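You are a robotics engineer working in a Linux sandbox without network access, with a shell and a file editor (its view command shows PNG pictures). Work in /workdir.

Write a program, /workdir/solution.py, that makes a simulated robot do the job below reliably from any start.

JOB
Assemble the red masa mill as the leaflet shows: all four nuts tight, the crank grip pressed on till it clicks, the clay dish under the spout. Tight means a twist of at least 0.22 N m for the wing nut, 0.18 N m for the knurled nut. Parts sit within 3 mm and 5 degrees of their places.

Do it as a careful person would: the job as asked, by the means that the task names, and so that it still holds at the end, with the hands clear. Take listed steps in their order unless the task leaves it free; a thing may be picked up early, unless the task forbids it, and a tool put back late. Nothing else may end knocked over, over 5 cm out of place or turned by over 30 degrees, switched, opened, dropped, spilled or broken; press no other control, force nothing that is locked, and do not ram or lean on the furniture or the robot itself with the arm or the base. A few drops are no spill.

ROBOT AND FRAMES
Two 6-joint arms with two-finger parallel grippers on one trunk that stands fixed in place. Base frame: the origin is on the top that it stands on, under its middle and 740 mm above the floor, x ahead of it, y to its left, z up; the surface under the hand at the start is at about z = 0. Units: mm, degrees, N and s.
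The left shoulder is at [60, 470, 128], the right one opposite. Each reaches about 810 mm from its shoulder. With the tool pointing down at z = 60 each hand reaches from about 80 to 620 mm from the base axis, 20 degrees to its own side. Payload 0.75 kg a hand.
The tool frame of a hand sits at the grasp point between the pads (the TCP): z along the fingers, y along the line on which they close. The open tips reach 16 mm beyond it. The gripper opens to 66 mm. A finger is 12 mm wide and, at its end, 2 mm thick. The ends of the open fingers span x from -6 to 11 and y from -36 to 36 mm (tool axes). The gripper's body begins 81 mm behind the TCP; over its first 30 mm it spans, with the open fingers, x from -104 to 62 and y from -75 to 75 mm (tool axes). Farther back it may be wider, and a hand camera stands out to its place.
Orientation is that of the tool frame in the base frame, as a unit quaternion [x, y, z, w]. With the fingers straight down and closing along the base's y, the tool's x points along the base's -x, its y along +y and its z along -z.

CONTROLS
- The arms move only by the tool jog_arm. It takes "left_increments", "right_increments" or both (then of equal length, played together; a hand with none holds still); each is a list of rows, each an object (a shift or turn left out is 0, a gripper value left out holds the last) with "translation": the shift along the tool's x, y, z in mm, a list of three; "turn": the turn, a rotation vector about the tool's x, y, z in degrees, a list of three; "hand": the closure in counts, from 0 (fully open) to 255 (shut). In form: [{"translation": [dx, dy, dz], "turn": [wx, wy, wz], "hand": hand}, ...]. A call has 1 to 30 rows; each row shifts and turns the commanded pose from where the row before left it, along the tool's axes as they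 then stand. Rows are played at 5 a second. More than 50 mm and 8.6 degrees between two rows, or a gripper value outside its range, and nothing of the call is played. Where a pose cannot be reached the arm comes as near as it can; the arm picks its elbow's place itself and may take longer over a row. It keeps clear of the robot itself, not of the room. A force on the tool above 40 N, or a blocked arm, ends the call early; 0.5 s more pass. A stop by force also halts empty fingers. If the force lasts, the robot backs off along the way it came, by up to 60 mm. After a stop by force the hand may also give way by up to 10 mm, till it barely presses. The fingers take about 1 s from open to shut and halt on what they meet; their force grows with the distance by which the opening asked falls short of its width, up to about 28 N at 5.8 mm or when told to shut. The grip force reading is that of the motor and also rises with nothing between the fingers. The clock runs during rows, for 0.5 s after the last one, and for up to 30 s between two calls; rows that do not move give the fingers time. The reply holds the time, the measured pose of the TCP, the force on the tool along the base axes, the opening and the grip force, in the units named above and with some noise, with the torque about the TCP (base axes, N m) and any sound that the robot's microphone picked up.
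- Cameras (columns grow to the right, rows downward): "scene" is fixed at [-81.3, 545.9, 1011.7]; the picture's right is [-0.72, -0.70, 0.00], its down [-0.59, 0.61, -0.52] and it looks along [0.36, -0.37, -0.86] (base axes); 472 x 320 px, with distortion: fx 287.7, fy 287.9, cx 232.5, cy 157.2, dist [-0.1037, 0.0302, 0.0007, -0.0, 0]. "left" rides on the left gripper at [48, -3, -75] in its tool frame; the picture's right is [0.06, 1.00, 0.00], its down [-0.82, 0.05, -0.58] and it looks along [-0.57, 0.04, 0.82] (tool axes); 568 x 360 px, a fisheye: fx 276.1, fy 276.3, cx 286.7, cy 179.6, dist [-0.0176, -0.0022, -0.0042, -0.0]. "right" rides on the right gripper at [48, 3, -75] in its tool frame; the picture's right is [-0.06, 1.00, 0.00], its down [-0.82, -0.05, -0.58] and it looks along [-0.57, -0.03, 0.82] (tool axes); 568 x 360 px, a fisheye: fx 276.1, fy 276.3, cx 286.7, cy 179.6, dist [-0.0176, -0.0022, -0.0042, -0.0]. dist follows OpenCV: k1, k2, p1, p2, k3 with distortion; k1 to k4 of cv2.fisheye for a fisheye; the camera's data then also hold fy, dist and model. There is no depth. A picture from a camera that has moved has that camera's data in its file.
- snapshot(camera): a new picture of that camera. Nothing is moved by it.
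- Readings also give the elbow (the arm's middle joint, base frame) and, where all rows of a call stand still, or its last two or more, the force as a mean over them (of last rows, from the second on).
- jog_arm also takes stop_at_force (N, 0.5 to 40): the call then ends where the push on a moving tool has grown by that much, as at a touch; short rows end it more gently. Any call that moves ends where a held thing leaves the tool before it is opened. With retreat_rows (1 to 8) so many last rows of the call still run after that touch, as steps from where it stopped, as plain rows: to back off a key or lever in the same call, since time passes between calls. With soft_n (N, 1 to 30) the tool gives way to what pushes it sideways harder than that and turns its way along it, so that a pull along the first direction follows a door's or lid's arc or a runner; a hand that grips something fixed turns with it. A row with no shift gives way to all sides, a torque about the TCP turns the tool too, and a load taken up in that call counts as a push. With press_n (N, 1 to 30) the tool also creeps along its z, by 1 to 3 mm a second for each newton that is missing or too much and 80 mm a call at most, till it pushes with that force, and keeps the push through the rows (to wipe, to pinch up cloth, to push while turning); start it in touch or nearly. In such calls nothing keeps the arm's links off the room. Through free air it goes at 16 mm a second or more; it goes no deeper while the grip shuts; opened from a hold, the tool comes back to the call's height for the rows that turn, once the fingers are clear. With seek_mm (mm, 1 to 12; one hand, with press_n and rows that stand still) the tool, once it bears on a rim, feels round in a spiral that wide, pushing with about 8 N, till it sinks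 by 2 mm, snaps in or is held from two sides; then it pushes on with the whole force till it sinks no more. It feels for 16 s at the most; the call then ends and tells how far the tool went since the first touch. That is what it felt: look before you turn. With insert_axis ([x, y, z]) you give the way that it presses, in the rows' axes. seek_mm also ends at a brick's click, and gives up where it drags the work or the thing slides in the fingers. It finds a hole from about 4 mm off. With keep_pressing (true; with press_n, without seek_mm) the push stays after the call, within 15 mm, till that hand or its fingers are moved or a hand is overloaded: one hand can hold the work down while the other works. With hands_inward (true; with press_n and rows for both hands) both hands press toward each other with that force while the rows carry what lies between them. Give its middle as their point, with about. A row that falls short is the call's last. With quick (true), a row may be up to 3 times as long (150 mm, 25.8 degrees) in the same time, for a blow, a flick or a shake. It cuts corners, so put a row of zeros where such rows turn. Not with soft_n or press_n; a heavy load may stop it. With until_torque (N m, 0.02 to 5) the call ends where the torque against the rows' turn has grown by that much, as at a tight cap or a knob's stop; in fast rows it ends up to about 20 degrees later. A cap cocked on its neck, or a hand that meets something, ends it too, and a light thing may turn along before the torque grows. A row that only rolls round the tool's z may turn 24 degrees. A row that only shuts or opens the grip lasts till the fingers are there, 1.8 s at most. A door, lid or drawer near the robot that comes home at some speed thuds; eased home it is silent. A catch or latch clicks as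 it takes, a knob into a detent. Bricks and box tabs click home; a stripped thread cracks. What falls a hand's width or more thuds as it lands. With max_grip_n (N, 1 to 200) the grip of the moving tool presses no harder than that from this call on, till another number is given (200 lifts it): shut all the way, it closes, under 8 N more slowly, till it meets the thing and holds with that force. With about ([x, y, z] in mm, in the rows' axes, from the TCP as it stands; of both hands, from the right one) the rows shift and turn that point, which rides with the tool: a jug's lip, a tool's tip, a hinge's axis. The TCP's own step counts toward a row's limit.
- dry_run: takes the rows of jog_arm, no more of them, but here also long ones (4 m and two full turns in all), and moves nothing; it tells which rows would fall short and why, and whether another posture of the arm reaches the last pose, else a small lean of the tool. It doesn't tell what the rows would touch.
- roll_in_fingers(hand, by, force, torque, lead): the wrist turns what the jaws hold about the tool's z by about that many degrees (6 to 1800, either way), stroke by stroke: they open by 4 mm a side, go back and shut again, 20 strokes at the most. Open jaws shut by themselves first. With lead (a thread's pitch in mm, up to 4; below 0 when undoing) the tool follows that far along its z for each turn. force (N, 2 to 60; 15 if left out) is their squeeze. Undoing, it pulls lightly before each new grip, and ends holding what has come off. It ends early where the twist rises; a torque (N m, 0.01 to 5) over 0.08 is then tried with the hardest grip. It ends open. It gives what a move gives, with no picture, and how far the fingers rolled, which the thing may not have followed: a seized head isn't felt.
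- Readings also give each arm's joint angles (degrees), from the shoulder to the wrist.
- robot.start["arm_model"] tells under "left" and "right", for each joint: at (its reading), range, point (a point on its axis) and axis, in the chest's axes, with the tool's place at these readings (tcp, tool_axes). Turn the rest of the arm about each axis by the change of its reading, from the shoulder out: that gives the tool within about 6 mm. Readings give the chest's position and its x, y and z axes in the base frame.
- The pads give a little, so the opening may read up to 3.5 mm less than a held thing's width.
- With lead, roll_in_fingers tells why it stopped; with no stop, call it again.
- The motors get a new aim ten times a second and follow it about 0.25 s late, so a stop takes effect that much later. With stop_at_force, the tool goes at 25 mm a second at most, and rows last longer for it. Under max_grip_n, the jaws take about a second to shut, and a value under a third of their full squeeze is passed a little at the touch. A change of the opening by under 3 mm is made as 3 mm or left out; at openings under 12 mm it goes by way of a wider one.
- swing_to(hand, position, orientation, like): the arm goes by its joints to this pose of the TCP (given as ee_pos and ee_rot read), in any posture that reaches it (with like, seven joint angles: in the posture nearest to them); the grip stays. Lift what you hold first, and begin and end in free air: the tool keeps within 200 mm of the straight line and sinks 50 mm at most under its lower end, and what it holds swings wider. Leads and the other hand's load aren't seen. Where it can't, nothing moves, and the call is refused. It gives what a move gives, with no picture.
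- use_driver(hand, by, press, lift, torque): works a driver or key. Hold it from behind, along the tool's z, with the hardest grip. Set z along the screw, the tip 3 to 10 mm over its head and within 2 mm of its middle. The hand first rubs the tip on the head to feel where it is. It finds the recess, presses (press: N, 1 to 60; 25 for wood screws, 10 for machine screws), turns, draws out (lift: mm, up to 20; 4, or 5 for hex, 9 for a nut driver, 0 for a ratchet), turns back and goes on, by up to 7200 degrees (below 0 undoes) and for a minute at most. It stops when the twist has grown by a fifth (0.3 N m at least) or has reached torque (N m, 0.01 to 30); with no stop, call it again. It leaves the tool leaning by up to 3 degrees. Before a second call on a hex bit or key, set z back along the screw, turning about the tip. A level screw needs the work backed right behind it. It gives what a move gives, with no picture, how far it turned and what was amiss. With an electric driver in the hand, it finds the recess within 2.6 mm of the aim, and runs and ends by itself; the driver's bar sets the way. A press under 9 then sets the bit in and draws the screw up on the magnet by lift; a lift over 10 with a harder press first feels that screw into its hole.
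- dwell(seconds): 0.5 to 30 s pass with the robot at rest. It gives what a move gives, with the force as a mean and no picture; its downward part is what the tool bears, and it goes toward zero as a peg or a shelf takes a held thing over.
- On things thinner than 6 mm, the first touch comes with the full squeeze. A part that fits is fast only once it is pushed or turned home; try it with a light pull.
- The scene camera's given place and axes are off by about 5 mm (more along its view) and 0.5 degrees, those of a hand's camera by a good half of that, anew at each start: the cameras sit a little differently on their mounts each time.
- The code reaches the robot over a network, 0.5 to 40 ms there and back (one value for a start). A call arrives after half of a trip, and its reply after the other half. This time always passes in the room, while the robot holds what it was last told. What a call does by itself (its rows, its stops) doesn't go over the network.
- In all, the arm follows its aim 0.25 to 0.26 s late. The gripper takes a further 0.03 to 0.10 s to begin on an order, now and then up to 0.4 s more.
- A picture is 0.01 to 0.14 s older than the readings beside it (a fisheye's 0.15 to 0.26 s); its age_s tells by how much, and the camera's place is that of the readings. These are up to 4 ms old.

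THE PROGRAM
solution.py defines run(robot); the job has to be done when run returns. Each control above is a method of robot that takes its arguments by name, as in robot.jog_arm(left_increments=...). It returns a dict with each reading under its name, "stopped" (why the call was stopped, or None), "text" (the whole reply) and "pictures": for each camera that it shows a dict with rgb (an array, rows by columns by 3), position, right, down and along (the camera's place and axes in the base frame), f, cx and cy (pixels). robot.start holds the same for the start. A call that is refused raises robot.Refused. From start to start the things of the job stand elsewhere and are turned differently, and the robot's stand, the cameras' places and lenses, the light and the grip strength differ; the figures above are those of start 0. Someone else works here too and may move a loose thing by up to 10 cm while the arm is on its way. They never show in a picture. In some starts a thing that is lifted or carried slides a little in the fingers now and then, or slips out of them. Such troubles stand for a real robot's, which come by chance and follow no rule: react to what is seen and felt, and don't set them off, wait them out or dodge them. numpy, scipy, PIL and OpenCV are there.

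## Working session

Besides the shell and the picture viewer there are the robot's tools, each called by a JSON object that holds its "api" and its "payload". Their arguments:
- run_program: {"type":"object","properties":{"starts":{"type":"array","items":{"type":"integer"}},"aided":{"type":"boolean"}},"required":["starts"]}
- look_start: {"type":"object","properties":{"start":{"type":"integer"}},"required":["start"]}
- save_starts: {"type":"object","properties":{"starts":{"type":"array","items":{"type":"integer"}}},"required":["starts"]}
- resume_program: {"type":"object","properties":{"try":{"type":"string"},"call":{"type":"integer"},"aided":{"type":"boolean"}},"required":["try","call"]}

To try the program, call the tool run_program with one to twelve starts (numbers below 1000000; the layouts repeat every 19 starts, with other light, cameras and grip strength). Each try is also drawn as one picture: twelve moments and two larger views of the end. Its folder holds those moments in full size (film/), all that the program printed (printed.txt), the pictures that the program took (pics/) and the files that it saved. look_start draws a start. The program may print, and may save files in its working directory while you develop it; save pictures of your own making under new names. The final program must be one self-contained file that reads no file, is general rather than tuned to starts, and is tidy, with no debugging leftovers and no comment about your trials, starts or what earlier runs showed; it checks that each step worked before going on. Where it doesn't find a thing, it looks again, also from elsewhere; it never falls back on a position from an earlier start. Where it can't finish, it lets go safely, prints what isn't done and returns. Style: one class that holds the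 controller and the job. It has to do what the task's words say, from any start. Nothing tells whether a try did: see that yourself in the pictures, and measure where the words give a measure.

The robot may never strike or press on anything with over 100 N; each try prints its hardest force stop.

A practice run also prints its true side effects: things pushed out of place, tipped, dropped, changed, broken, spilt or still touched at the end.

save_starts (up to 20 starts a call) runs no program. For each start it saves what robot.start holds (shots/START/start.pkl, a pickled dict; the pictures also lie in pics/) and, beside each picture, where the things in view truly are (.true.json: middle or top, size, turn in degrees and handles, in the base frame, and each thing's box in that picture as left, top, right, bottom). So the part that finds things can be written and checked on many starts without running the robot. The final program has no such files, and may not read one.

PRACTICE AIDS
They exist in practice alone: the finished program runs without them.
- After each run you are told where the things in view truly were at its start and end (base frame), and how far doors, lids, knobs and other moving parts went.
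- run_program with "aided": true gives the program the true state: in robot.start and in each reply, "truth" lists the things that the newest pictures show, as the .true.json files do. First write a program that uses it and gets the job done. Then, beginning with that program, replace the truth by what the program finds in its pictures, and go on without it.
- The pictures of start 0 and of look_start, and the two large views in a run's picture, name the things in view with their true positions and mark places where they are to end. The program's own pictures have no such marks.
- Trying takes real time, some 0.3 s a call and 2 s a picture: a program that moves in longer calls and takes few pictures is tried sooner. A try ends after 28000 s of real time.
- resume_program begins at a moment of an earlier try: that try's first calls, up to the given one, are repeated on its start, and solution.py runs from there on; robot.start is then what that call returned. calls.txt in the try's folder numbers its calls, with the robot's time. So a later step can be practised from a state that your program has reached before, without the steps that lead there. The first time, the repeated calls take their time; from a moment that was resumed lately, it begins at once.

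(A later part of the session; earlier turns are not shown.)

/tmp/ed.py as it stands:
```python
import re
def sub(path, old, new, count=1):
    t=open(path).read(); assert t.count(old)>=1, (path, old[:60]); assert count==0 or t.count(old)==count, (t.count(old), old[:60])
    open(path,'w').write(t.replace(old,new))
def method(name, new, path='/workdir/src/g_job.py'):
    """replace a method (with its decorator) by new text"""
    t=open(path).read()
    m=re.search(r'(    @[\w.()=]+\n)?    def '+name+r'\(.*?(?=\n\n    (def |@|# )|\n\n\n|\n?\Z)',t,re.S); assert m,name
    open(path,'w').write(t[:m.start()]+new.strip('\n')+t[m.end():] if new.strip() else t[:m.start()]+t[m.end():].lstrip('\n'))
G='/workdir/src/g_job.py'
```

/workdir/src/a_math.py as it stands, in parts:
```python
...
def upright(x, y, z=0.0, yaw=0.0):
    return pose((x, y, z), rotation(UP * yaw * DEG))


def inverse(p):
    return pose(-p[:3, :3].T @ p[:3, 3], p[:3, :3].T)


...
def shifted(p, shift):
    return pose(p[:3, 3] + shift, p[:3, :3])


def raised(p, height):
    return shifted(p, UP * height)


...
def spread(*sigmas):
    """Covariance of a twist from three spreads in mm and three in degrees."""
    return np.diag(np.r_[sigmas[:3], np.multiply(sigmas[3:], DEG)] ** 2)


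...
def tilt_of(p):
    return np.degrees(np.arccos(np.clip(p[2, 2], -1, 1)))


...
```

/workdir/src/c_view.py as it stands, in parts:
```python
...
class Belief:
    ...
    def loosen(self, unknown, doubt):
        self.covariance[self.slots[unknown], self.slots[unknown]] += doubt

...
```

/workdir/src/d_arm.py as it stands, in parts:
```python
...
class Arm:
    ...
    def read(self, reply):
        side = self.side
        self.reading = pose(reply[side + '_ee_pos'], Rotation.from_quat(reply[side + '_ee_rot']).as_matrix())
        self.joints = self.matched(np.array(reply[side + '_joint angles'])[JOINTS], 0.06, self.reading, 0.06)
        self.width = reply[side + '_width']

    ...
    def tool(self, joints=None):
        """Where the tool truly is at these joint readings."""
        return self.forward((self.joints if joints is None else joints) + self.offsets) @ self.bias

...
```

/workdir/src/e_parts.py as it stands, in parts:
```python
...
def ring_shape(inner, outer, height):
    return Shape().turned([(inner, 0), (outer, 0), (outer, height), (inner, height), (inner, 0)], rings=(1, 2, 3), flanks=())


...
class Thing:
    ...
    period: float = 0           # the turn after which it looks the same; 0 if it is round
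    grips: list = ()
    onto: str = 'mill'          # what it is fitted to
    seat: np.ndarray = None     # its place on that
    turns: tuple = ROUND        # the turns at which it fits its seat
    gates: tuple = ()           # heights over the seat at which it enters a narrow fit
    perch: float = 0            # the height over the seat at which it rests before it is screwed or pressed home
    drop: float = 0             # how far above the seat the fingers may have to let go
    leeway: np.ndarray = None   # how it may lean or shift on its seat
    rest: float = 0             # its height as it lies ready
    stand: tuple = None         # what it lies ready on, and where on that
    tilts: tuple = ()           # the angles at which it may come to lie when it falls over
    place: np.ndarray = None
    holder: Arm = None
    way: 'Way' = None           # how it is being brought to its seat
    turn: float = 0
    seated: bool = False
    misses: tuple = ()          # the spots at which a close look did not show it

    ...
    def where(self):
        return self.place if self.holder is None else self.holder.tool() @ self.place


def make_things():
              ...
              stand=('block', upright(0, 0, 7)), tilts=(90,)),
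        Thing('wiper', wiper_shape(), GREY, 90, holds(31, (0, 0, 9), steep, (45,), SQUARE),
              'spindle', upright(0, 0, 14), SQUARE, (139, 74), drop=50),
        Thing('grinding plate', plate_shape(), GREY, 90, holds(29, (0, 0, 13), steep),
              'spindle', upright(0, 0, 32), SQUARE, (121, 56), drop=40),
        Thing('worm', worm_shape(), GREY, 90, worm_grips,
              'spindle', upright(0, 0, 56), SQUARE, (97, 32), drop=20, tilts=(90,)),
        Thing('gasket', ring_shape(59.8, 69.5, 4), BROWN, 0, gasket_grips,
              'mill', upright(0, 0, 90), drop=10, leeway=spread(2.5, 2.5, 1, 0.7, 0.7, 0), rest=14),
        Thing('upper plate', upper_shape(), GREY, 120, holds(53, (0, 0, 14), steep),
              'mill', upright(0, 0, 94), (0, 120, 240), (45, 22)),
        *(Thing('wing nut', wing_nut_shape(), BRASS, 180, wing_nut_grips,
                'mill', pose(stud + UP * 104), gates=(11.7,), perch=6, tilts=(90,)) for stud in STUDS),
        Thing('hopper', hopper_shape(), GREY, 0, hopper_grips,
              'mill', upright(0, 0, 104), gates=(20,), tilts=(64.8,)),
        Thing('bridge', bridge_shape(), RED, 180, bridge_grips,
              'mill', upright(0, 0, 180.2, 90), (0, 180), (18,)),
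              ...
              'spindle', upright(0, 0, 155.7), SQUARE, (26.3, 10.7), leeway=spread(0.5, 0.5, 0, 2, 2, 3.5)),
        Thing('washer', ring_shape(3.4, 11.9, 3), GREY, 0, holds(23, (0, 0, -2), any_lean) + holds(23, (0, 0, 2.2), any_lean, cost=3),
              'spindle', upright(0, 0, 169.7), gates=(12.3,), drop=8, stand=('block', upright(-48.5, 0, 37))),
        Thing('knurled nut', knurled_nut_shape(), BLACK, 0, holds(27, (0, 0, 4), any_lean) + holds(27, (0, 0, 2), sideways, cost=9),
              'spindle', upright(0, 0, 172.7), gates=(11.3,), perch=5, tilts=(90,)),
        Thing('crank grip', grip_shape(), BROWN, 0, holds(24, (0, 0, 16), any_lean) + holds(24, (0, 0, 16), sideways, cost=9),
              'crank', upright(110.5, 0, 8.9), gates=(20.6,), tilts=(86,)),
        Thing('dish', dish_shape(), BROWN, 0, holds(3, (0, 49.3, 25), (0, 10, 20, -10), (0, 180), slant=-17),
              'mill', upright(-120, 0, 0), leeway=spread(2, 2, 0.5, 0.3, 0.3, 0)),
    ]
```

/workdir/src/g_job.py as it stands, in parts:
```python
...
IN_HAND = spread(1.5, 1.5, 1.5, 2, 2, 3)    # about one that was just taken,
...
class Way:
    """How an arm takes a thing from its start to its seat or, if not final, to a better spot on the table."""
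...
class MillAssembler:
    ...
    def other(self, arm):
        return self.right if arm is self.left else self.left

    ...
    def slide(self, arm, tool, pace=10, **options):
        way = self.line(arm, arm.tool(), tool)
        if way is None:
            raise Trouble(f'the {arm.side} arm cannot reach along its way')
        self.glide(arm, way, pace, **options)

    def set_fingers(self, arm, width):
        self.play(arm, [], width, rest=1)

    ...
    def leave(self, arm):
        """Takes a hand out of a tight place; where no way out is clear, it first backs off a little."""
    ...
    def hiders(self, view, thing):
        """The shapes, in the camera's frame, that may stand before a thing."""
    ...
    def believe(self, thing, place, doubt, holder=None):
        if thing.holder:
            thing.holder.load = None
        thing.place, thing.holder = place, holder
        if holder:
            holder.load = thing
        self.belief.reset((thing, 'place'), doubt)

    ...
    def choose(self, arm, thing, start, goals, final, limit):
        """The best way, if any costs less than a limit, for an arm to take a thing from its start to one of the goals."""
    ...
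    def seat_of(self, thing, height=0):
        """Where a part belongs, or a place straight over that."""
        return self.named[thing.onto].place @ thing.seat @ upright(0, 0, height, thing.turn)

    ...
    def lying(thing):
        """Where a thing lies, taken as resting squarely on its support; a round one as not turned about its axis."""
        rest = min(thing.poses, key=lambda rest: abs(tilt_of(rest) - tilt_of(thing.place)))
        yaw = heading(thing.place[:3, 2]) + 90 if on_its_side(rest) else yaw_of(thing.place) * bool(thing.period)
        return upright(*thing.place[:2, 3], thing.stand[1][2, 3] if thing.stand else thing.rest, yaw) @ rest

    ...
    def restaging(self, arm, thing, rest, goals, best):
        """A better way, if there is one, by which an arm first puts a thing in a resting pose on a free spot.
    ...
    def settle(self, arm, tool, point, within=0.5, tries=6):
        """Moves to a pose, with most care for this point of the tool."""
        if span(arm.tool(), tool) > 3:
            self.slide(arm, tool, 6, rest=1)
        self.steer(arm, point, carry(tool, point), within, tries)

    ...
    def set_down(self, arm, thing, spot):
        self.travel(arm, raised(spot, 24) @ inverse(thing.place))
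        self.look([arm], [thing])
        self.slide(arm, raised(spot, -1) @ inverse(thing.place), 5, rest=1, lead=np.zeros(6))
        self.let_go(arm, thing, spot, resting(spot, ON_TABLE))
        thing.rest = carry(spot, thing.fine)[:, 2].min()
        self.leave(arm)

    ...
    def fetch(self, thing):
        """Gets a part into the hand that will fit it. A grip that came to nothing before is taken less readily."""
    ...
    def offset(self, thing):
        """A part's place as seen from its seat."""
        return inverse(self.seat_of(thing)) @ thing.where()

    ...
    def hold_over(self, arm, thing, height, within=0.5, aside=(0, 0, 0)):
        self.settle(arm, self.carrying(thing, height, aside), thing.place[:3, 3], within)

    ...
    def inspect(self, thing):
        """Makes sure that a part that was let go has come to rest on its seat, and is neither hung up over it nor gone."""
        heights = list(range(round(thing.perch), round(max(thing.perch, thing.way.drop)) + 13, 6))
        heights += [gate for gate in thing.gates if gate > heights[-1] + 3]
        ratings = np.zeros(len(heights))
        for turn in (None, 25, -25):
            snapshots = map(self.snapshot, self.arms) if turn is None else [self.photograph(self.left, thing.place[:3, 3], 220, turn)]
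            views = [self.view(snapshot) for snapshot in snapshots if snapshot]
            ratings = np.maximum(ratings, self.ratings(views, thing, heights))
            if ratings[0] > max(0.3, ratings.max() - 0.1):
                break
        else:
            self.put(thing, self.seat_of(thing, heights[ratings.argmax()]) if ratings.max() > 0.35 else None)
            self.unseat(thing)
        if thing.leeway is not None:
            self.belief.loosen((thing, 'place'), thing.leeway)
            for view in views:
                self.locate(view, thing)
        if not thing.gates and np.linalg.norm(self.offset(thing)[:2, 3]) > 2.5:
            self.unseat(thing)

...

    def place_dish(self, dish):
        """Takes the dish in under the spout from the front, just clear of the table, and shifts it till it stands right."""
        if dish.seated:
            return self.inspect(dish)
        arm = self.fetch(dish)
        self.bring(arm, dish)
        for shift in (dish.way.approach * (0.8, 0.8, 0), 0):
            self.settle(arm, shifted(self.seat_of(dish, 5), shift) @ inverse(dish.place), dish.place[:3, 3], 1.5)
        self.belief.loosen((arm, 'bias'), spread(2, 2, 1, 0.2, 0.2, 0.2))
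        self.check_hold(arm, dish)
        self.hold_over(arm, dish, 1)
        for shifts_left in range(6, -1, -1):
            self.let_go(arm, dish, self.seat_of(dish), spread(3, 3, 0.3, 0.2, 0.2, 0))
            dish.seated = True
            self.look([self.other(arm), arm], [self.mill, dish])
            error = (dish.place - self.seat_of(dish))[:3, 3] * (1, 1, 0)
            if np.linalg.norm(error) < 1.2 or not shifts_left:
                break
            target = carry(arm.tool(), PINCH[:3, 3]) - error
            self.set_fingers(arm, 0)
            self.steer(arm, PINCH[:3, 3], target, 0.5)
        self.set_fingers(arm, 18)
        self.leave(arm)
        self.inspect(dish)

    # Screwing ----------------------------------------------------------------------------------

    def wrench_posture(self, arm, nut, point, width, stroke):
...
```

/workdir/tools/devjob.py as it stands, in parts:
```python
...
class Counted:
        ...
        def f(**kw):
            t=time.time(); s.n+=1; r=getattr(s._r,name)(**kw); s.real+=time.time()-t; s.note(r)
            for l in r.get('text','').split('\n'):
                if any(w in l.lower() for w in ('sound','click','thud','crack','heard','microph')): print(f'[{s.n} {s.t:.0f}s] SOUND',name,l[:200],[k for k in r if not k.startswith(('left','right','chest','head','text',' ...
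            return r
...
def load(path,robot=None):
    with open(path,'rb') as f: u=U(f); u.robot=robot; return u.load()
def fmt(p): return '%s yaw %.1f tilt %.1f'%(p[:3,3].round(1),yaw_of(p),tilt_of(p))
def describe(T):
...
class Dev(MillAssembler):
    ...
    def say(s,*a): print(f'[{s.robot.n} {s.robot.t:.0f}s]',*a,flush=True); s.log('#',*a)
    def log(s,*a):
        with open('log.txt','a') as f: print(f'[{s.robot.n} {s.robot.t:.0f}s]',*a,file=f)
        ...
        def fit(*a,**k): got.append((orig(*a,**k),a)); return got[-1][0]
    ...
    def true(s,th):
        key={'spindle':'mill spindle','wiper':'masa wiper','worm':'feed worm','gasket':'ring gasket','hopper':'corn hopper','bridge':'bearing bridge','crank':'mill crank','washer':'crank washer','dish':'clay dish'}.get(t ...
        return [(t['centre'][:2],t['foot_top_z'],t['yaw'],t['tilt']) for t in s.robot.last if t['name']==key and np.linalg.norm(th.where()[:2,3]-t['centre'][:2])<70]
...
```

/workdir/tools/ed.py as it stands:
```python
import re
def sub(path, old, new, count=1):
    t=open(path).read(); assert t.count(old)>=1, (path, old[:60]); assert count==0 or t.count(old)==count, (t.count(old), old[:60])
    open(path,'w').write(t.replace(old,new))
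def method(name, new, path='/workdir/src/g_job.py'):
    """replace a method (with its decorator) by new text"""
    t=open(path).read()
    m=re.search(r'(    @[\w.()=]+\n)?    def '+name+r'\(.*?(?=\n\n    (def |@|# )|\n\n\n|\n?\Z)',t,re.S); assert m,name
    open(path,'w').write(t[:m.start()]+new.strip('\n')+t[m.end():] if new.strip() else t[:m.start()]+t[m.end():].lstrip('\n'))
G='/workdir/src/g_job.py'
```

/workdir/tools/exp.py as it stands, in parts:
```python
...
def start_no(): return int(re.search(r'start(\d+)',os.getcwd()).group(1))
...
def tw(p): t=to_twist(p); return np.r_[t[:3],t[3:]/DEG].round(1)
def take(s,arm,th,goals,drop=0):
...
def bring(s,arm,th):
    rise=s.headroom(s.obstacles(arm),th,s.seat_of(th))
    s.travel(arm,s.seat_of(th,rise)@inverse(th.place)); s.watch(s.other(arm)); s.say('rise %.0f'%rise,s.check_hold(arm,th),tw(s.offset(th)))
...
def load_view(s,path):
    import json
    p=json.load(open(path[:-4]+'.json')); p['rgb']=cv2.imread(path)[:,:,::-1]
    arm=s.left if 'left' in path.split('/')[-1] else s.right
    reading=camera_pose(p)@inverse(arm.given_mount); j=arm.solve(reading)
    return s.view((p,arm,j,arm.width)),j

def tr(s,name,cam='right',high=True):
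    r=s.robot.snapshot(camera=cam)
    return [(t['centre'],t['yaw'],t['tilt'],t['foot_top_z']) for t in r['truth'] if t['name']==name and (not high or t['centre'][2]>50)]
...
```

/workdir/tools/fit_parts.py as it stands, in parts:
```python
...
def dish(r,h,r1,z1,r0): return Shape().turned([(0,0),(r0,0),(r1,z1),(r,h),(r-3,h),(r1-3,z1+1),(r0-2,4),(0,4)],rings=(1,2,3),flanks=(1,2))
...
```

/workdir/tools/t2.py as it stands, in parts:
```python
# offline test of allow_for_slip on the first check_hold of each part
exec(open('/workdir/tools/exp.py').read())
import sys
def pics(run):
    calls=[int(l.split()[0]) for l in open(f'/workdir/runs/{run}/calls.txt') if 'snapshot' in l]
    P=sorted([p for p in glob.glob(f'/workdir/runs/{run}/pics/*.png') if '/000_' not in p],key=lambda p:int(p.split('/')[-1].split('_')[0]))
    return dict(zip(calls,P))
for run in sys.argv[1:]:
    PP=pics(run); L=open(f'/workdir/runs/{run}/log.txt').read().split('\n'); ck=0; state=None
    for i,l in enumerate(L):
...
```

View /workdir/v/m.png

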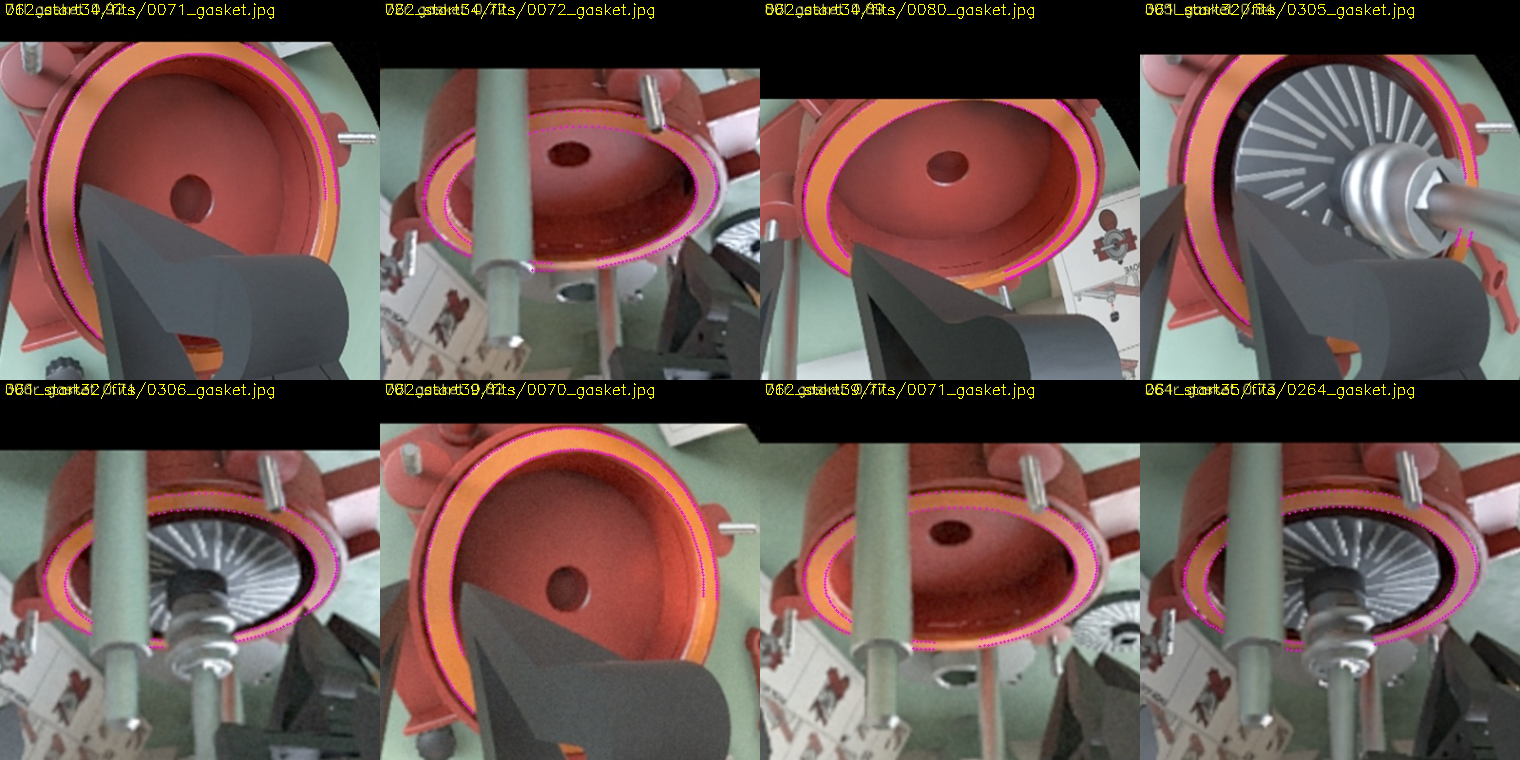

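```bash
cd /workdir; cat > /tmp/a.py <<'E'
exec(open('/workdir/tools/exp.py').read())
import json
def picview(s,run,n,side):
    # the n-th call's picture: match by order of snapshots
    L=[l.split() for l in open(f'/workdir/runs/{run}/calls.txt') if l[0].isdigit()]
    k=[int(l[0]) for l in L if l[3]=='snapshot'].index(n)
    P=sorted([p for p in glob.glob(f'/workdir/runs/{run}/pics/*.png') if not p.split('/')[-1].startswith('000')],key=lambda p:int(p.split('/')[-1].split('_')[0]))
    assert side in P[k],P[k]
    return load_view(s,P[k])[0]
for run in ['061_start%d'%n for n in (33,34,35,36,37,39,43)]:
    s=load(f'/workdir/runs/{run}/ck_07.pkl'); g=s.named['gasket']
    ns=[int(l.split()[3]) for l in open(f'/workdir/runs/{run}/log.txt') if ' fit ' in l and 'gasket' in l][-2:]
    out=[]
    vs=[picview(s,run,n,side) for n,side in zip(ns,('left','right'))]
    for ri,ro,h in ((59.8,69.5,4),(60.5,70.5,4),(61,71,4),(60,71,4)):
        sh=ring_shape(ri,ro,h); r=[]
        for v in vs:
            seat=inverse(v.eye())@s.seat_of(g); f=v.fit(sh,seat,spread(3,3,5,1,1,0.1),s.hiders(v,g),2); r.append('%.2f %s'%(f.support,tw(inverse(seat)@f.place)[:3]))
        out.append(' '.join(r))
    print(run,' | '.join(out).replace('  ',' '))
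E
python /tmp/a.py
```

```text
061_start33 0.86 [ 1.8 -0.3 4.3] 0.73 [ 0.7 -0.2 -0. ] | 0.88 [1.9 0.6 2.6] 0.80 [-1.6 -0.6 -1.5] | 0.87 [2.2 1. 1.8] 0.80 [-3.2 -0.6 -2.5] | 0.69 [ 1.9 -0.1 3.7] 0.73 [-1.1 -0.8 -1.3]
061_start34 0.92 [ 1.7 -0.1 3. ] 0.85 [ 0.4 0.5 -0.7] | 0.92 [1.9 0.8 1.2] 0.90 [-2.2 0.5 -2.3] | 0.93 [2.1 1.3 0.5] 0.91 [-3.8 0.6 -3.3] | 0.63 [1.8 0. 2.3] 0.83 [-1.7 0.5 -1.9]
061_start35 0.89 [ 0.3 -0.4 5.2] 0.80 [-0.7 -0.5 -0.7] | 0.88 [0.3 0.4 3.3] 0.86 [-3.1 -1.5 -2.3] | 0.89 [0.4 0.9 2.5] 0.85 [-4.5 -1.9 -3.2] | 0.71 [-0.7 0.2 2.5] 0.74 [-1.6 -1.2 -1.4]
061_start36 0.95 [ 0.4 -0.8 1.9] 0.66 [-1.4 -0.3 -1.4] | 0.93 [ 0.6 0.1 -0. ] 0.82 [-4.1 -0.5 -3. ] | 0.94 [ 0.8 0.5 -0.9] 0.79 [-5.8 -0.7 -4.3] | 0.80 [ 0.4 -0.7 1.5] 0.89 [-3.8 -0.6 -2.6]
061_start37 0.85 [ 0.9 -0.4 3.2] 0.67 [ 0.5 0.5 -0.2] | 0.89 [1. 0.5 1.6] 0.69 [-2.1 0.3 -2. ] | 0.84 [1.6 0.8 2. ] 0.72 [-3.1 0.4 -2.6] | 0.67 [ 1. -0.1 2.8] 0.78 [-1.9 -0.3 -2.2]
061_start39 0.85 [1.2 0.7 3.1] 0.83 [-1.2 0.3 -1.2] | 0.89 [1.2 1.7 1.3] 0.87 [-4. -0.8 -3.2] | 0.88 [1.3 2.2 0.4] 0.86 [-5.5 -1.3 -4.2] | 0.73 [0.8 1.9 0.1] 0.84 [-4.2 -1.3 -3.3]
061_start43 0.92 [0.1 0.4 1.8] 0.76 [-1.  1.2 -0.5] | 0.93 [0.1 1.4 0. ] 0.78 [-3.6 0.2 -2.4] | 0.93 [ 0.2 1.9 -0.8] 0.76 [-4.6 -0. -3. ] | 0.58 [0.5 0.3 2.9] 0.81 [-4.1 -0.2 -2.8]
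```

```bash
cd /workdir; for n in 33 31 36 32 43 35 39 37; do echo "== $n"; sed -n '/ dish \[/,$p' runs/062_start$n/out.txt | grep -v "out of real\| ck \|VERDICT\|RECOVER\|Not done" | sed -e 's/  */ /g; s/\.0\b//g' | cut -c1-130 | head -16; done; grep "fit.* dish\|fit.* mill" runs/062_start31/log.txt | tail -16 | sed -e 's/  */ /g' | cut -c1-110; grep -A12 "upper plate \[" runs/062_start37/out.txt | sed -e 's/  */ /g; s/\.0\b//g' | cut -c1-150
```

```text
== 33
[481 757s] dish [ 304. -332.] r 4.4 20@-59 -> 20@106 drop 0 
[518 819s] dish True [ 3.2 -0.9 -0. ] [([271, 92], [0, 39], 63, 0)]
[526 825s] dish True [ 1.2 1.4 -0.2] [([273, 89], [0, 39], 63, 0)]
[530 828s] dish True [ 1.1 1.6 -0.1] [([273, 89], [0, 39], 62, 0)]
[539 835s] dish True [ 0.7 1.4 -0.1] [([273, 89], [0, 39], 62, 0)]
[545 840s] dish True [ 0.5 0.8 -0. ] [([274, 89], [0, 39], 62, 0)]
[549 842s] ratings [50 50 37]
[549 842s] inspect [ 1.1 0.5 0.3 0.1 -0.1 -0. ] [([274, 89], [0, 39], 62, 0)]
The mill is assembled.
== 31
[473 765s] dish [ 276. -312.] r 4.4 20@-44 -> 20@106 drop 0 
[498 802s] dish True [ 0.2 1.3 -0.1] [([274, 89], [0, 39], 57, 0)]
[505 808s] dish True [-1.9 -0.3 0. ] [([277, 90], [0, 39], 55, 0)]
[515 816s] dish True [-2. 3.1 -0. ] [([275, 87], [0, 39], 56, 0)]
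[525 824s] dish True [3.8 5.5 0.1] [([269, 87], [0, 39], 61, 0)]
[531 828s] dish True [-0.9 3.5 0.1] [([274, 86], [0, 39], 61, 0)]
[537 833s] dish True [-1.1 0.4 0.1] [([276, 89], [0, 39], 61, 0)]
[541 836s] ratings [56 55 39]
[541 836s] inspect [-1.1 0.7 0.3 0.4 0.1 0. ] [([276, 89], [0, 39], 61, 0)]
The mill is assembled.
== 36
[463 771s] dish [ 359. -340.] r 4.3 20@-59 -> 20@106 drop 0 
[490 816s] SLIP [ 3.2 -0. -5.6 -0. -14. -0. ]
[500 834s] dish True [-1.4 -2.4 -0. ] [([277, 92], [0, 39], 89, 0)]
[506 839s] dish True [-7.6 2.2 0.2] [([282, 86], [0, 39], 82, 0)]
[516 848s] dish True [-7.2 1. 0.2] [([282, 87], [0, 39], 79, 0)]
[524 855s] dish True [-6.4 0.9 0. ] [([281, 87], [0, 39], 77, 0)]
[534 864s] dish True [-3.3 0.8 0.2] [([278, 88], [0, 39], 77, 0)]
[540 868s] dish True [5.7 3. 0.1] [([268, 88], [0, 39], 86, 0)]
[550 878s] dish True [ 5.5 0.9 -0. ] [([269, 91], [0, 39], 87, 0)]
[554 880s] ratings [52 40 42]
Trouble: the dish has not come to rest on its seat
[558 885s] dish [268. 92.] l 1.1 17@-60 -> 17@-75 drop 0 
== 32
[497 798s] dish [ 402. -335.] r 4.4 20@-59 -> 20@106 drop 0 
Trouble: the dish does not show in the hand
[539 869s] FIND dish
[566 911s] found [244.7 42.1 -0.1] yaw 0 tilt 0.1
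[566 911s] dish [245. 42.] l 1.3 17@-60 -> 17@-60 drop 0 
== 43
[482 775s] dish [ 394. -307.] r 4.4 20@-59 -> 20@106 drop 0 
== 35
[550 1013s] dish [ 326. -331.] r 4.3 20@-59 -> 20@107 drop 0 
Trouble: the dish does not show in the hand
[590 1087s] SLIP [ 4.6 -0. -0.7 -0. -21. -0. ]
Trouble: the right arm cannot reach along its way
Trouble: the right arm stopped: stopped in row 6 (right hand): the held thing left the tool; the commanded pose is now the measure
[600 1106s] FIND dish
== 39
[616 1066s] dish [ 369. -309.] r 5 26@-54 -> 26@111 drop 0 
== 37
[619 1155s] dish [ 327. -332.] r 4.4 20@-59 -> 20@106 drop 0 
[659 1236s] dish False [0. 0. 0.] [([243, 92], [-10, 72], 124, 18)]
[663 1240s] ratings [6 8 5]
[665 1244s] ratings [6 5 4]
[525 824s] fit 524 l mill OK sup 0.58 n 575 sur 0.5 d [-0.1 -0. 0.2 -0. 0.1 0. ] dist 306
[525 824s] fit 525 r mill hidden
[525 824s] fit 524 l dish OK sup 0.52 n 290 sur 2.3 d [ 4.1 5.5 0.2 0.1 -0.1 -0. ] dist 240
[525 824s] fit 525 r dish OK sup 0.55 n 293 sur 0.6 d [-0.3 0.3 0. 0.3 0.4 -0. ] dist 138
[531 828s] fit 530 l mill OK sup 0.58 n 574 sur 0.3 d [-0.2 -0. 0.2 -0. 0.1 0. ] dist 305
[531 828s] fit 531 r mill OK sup 0.60 n 13 sur 0.1 d [ 0. -0. -0. 0. -0. -0.] dist 155
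[531 828s] fit 530 l dish OK sup 0.52 n 279 sur 1.3 d [-0.5 3.6 0.2 0.1 -0.1 -0. ] dist 242
[531 828s] fit 531 r dish OK sup 0.56 n 305 sur 0.8 d [-0.5 -0. 0. 0.2 0.5 -0. ] dist 137
[537 833s] fit 536 l mill OK sup 0.57 n 562 sur 0.2 d [-0.2 0. 0.1 -0. 0.1 -0. ] dist 305
[537 833s] fit 537 r mill OK sup 0.50 n 14 sur 0.2 d [-0.1 -0. -0. 0. -0. -0. ] dist 153
[537 833s] fit 536 l dish OK sup 0.52 n 282 sur 0.5 d [-0.7 0.5 0.3 0.1 -0.1 -0. ] dist 240
[537 833s] fit 537 r dish OK sup 0.59 n 297 sur 0.9 d [-0.4 -0.2 -0. 0.2 0.4 -0. ] dist 138
[541 836s] fit 540 l mill OK sup 0.60 n 573 sur 0.3 d [-0. 0. 0.2 0. 0.1 0. ] dist 305
[541 836s] fit 541 r mill OK sup 0.46 n 143 sur 1.0 d [ 0. 0.2 0.5 0. -0. -0. ] dist 185
[541 836s] fit 540 l dish OK sup 0.56 n 307 sur 0.8 d [ 0.6 0.3 0.4 0.4 -0.2 -0. ] dist 240
[541 836s] fit 541 r dish OK sup 0.49 n 275 sur 0.9 d [-0.3 -0.2 -0. 0.2 0.5 -0. ] dist 175
[73 153s] upper plate [440. 353.] l 1.4 -45@105 -> -45@-15 drop 0 
[104 206s] gate 45 moves 13 [-1. -0.3 38.2 -0.1 0. 0.3]
[118 223s] gate 22 moves 12 20>18 [ 0.6 -0.5 17.7 0.2 -0.2 -0. ]
[120 225s] down -2 [ 0.8 -0.8 12.6 0.1 -0.4 -0.2] [-1.2, 1.2, -4.4]
[129 239s] gate 22 moves 7 22>18 [ 0.4 -0.8 17.9 0.2 -0.3 -0.1]
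[131 241s] down -2 [ 0.6 -1.1 13.1 0.1 -0.1 -0. ] [-1.6, 2.1, -5.1]
[143 257s] gate 22 moves 10 21>19 [ 0.6 0.2 19. 0.5 -0.6 0.1]
[145 260s] down -2 [ 0.7 0.4 17. 0.2 -0.4 0.1] [-2.3, 2.7, -5.5]
[153 272s] gate 22 moves 6 21>18 [ 1.2 -1.2 18.1 0. -0.4 -0.2]
[155 274s] down -2 [ 1.4 -0.4 13.2 0.1 0.1 -0.4] [-1.5, -1, -4.9]
Trouble: the upper plate sticks above its seat
[155 274s] RECOVER {'put_back': False} [(54.9, 'upper plate'), (66, None)]
[176 304s] gate 45 moves 11 42>42 [ 0.1 0. 41.7 0.2 -0.3 0.2]
```

```bash
cd /workdir; cat > /tmp/e.py <<'E'
exec(open('/workdir/tools/ed.py').read())
sub(G,'''        if not thing.gates and np.linalg.norm(self.offset(thing)[:2, 3]) > 2.5:
''','''        if np.linalg.norm(self.offset(thing)[:2, 3]) > thing.allowance:
''')
P='/workdir/src/e_parts.py'
sub(P,'''    leeway: np.ndarray = None   # how it may lean or shift on its seat
''','''    leeway: np.ndarray = None   # how it may lean or shift on its seat
    allowance: float = np.inf   # how far off its seat it may seem, if no narrow fit guides it there
''')
sub(P,"drop=10, leeway=spread(2.5, 2.5, 1, 0.7, 0.7, 0), rest=14)","drop=10, leeway=spread(2.5, 2.5, 1, 0.7, 0.7, 0), allowance=4.5, rest=14)")
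sub(P,"leeway=spread(2, 2, 0.5, 0.3, 0.3, 0))","leeway=spread(2, 2, 0.5, 0.3, 0.3, 0), allowance=2.6)")
method('place_dish','''    def place_dish(self, dish):
        """Takes the dish in under the spout from the front, just clear of the table, and shifts it till it stands right."""
        if dish.seated:
            return self.inspect(dish)
        arm, aside = self.fetch(dish), np.zeros(3)
        self.bring(arm, dish)
        for shift in (dish.way.approach * (0.8, 0.8, 0), 0):
            self.settle(arm, shifted(self.seat_of(dish, 5), shift) @ inverse(dish.place), dish.place[:3, 3], 1.5)
        self.belief.loosen((arm, 'bias'), spread(2, 2, 1, 0.2, 0.2, 0.2))
        for attempt in range(7):
            if attempt:
                self.set_fingers(arm, 0)
                self.believe(dish, inverse(arm.tool()) @ dish.place, IN_HAND, arm)
                self.hold_over(arm, dish, 4, 1, aside)
            self.check_hold(arm, dish)
            self.hold_over(arm, dish, 0.5, aside=aside)
            self.let_go(arm, dish, self.seat_of(dish), spread(3, 3, 0.3, 0.2, 0.2, 0))
            self.look([self.other(arm), arm], [self.mill, dish])
            error = self.offset(dish)[:3, 3] * (1, 1, 0)
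            if np.linalg.norm(error) < 1.3 + 0.1 * attempt:
                break
            aside = np.clip(aside - 0.6 * error, -4, 4)
        dish.seated = True
        self.set_fingers(arm, 18)
        self.leave(arm)
        self.inspect(dish)
''')
E
python /tmp/e.py
cat > solution.py <<'E'
exec(open('/workdir/tools/exp.py').read(),globals())
class Exp(Dev):
    limit=560
    def look(s,arms,things):
        r=super().look(arms,things); d=things[-1]
        if d.name=='dish' and not d.holder: s.say(' dish',d in r,(d.place-s.seat_of(d))[:2,3].round(1),s.true(d)[0][0::2])
        return r
    def let_go(s,arm,th,*a):
        if th.name=='dish' and th.holder: s.say('  held',(th.where()-s.seat_of(th))[:3,3].round(1),'tilt %.1f'%tilt_of(th.where()))
        super().let_go(arm,th,*a)
    def check_hold(s,arm,th):
        super().check_hold(arm,th)
        if th.name=='dish': s.say('  check',(th.where()-s.seat_of(th))[:3,3].round(1),'tilt %.1f'%tilt_of(th.where()),s.true(th))
    def clear(s):
        d=s.named['dish']; gs=[dataclasses.replace(d,name='ghost',seated=True,place=shifted(s.seat_of(d),(x,y,0))) for x,y in ((0,0),(-62,0),(-30,-50))]
        s.things[2:2]=gs; w=s.named['wiper']
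        try:
            way=s.restaging(s.left,w,w.poses[0],[],Way(np.inf))
            if not way.arm:
                way=s.choose(s.left,w,s.lying(w),[upright(130,250,0,t) for t in range(0,360,30)],False,np.inf)
        finally: del s.things[2:5]
        s.take(way); s.set_down(s.left,w,way.goal); s.say('wiper at',w.place[:2,3])
    def again(s):
        d=s.named['dish']; d.seated=False; s.say('AGAIN')
    def relative(self,dish):
        self.say('RELATIVE')
        if dish.seated: return self.inspect(dish)
        arm = self.fetch(dish)
        self.bring(arm, dish)
        for shift in (dish.way.approach * (0.8, 0.8, 0), 0):
            self.settle(arm, shifted(self.seat_of(dish, 5), shift) @ inverse(dish.place), dish.place[:3, 3], 1.5)
        self.belief.loosen((arm, 'bias'), spread(2, 2, 1, 0.2, 0.2, 0.2))
        self.check_hold(arm, dish)
        self.hold_over(arm, dish, 0.5)
        for shifts_left in range(5, -1, -1):
            self.let_go(arm, dish, self.seat_of(dish), spread(3, 3, 0.3, 0.2, 0.2, 0))
            self.look([self.other(arm), arm], [self.mill, dish])
            error = (dish.place - self.seat_of(dish))[:3, 3] * (1, 1, 0)
            if np.linalg.norm(error) < 1.2 or not shifts_left:
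                break
            target = shifted(arm.tool(), -error)
            self.set_fingers(arm, 0)
            self.slide(arm, raised(target, 5), 3)
            self.settle(arm, target, PINCH[:3, 3], 0.5)
        dish.seated = True
        self.set_fingers(arm, 18)
        self.leave(arm)
        self.inspect(dish)
    def steps(s):
        d=s.named['dish']; two=[('closed',lambda:s.place_dish(d)),('relative',lambda:s.relative(d))][::1 if start_no()%2 else -1]
        return [('ready',s.get_ready),('clear',s.clear),two[0],('again',s.again),two[1]]
@quiet
def run(robot,box):
    s=box['s']=Exp(robot); s.run()
E
python - <<'E'
exec(open('/workdir/solution.py').read())
for n in (31,33,34,36,43,46,37,32):
    s=load(f'/workdir/runs/062_start{n}/ck_01.pkl'); s.__class__=Exp
    s.take=lambda way:print(n,way.arm and way.goal[:2,3]); s.set_down=lambda *a:0; s.say=lambda *a:0
    try: s.clear()
    except Exception as e: print(n,repr(e))
E
```

```text
31 [130. 250.]
33 None
34 None
36 None
43 [198.81 -81.12]
46 None
37 None
32 None
```

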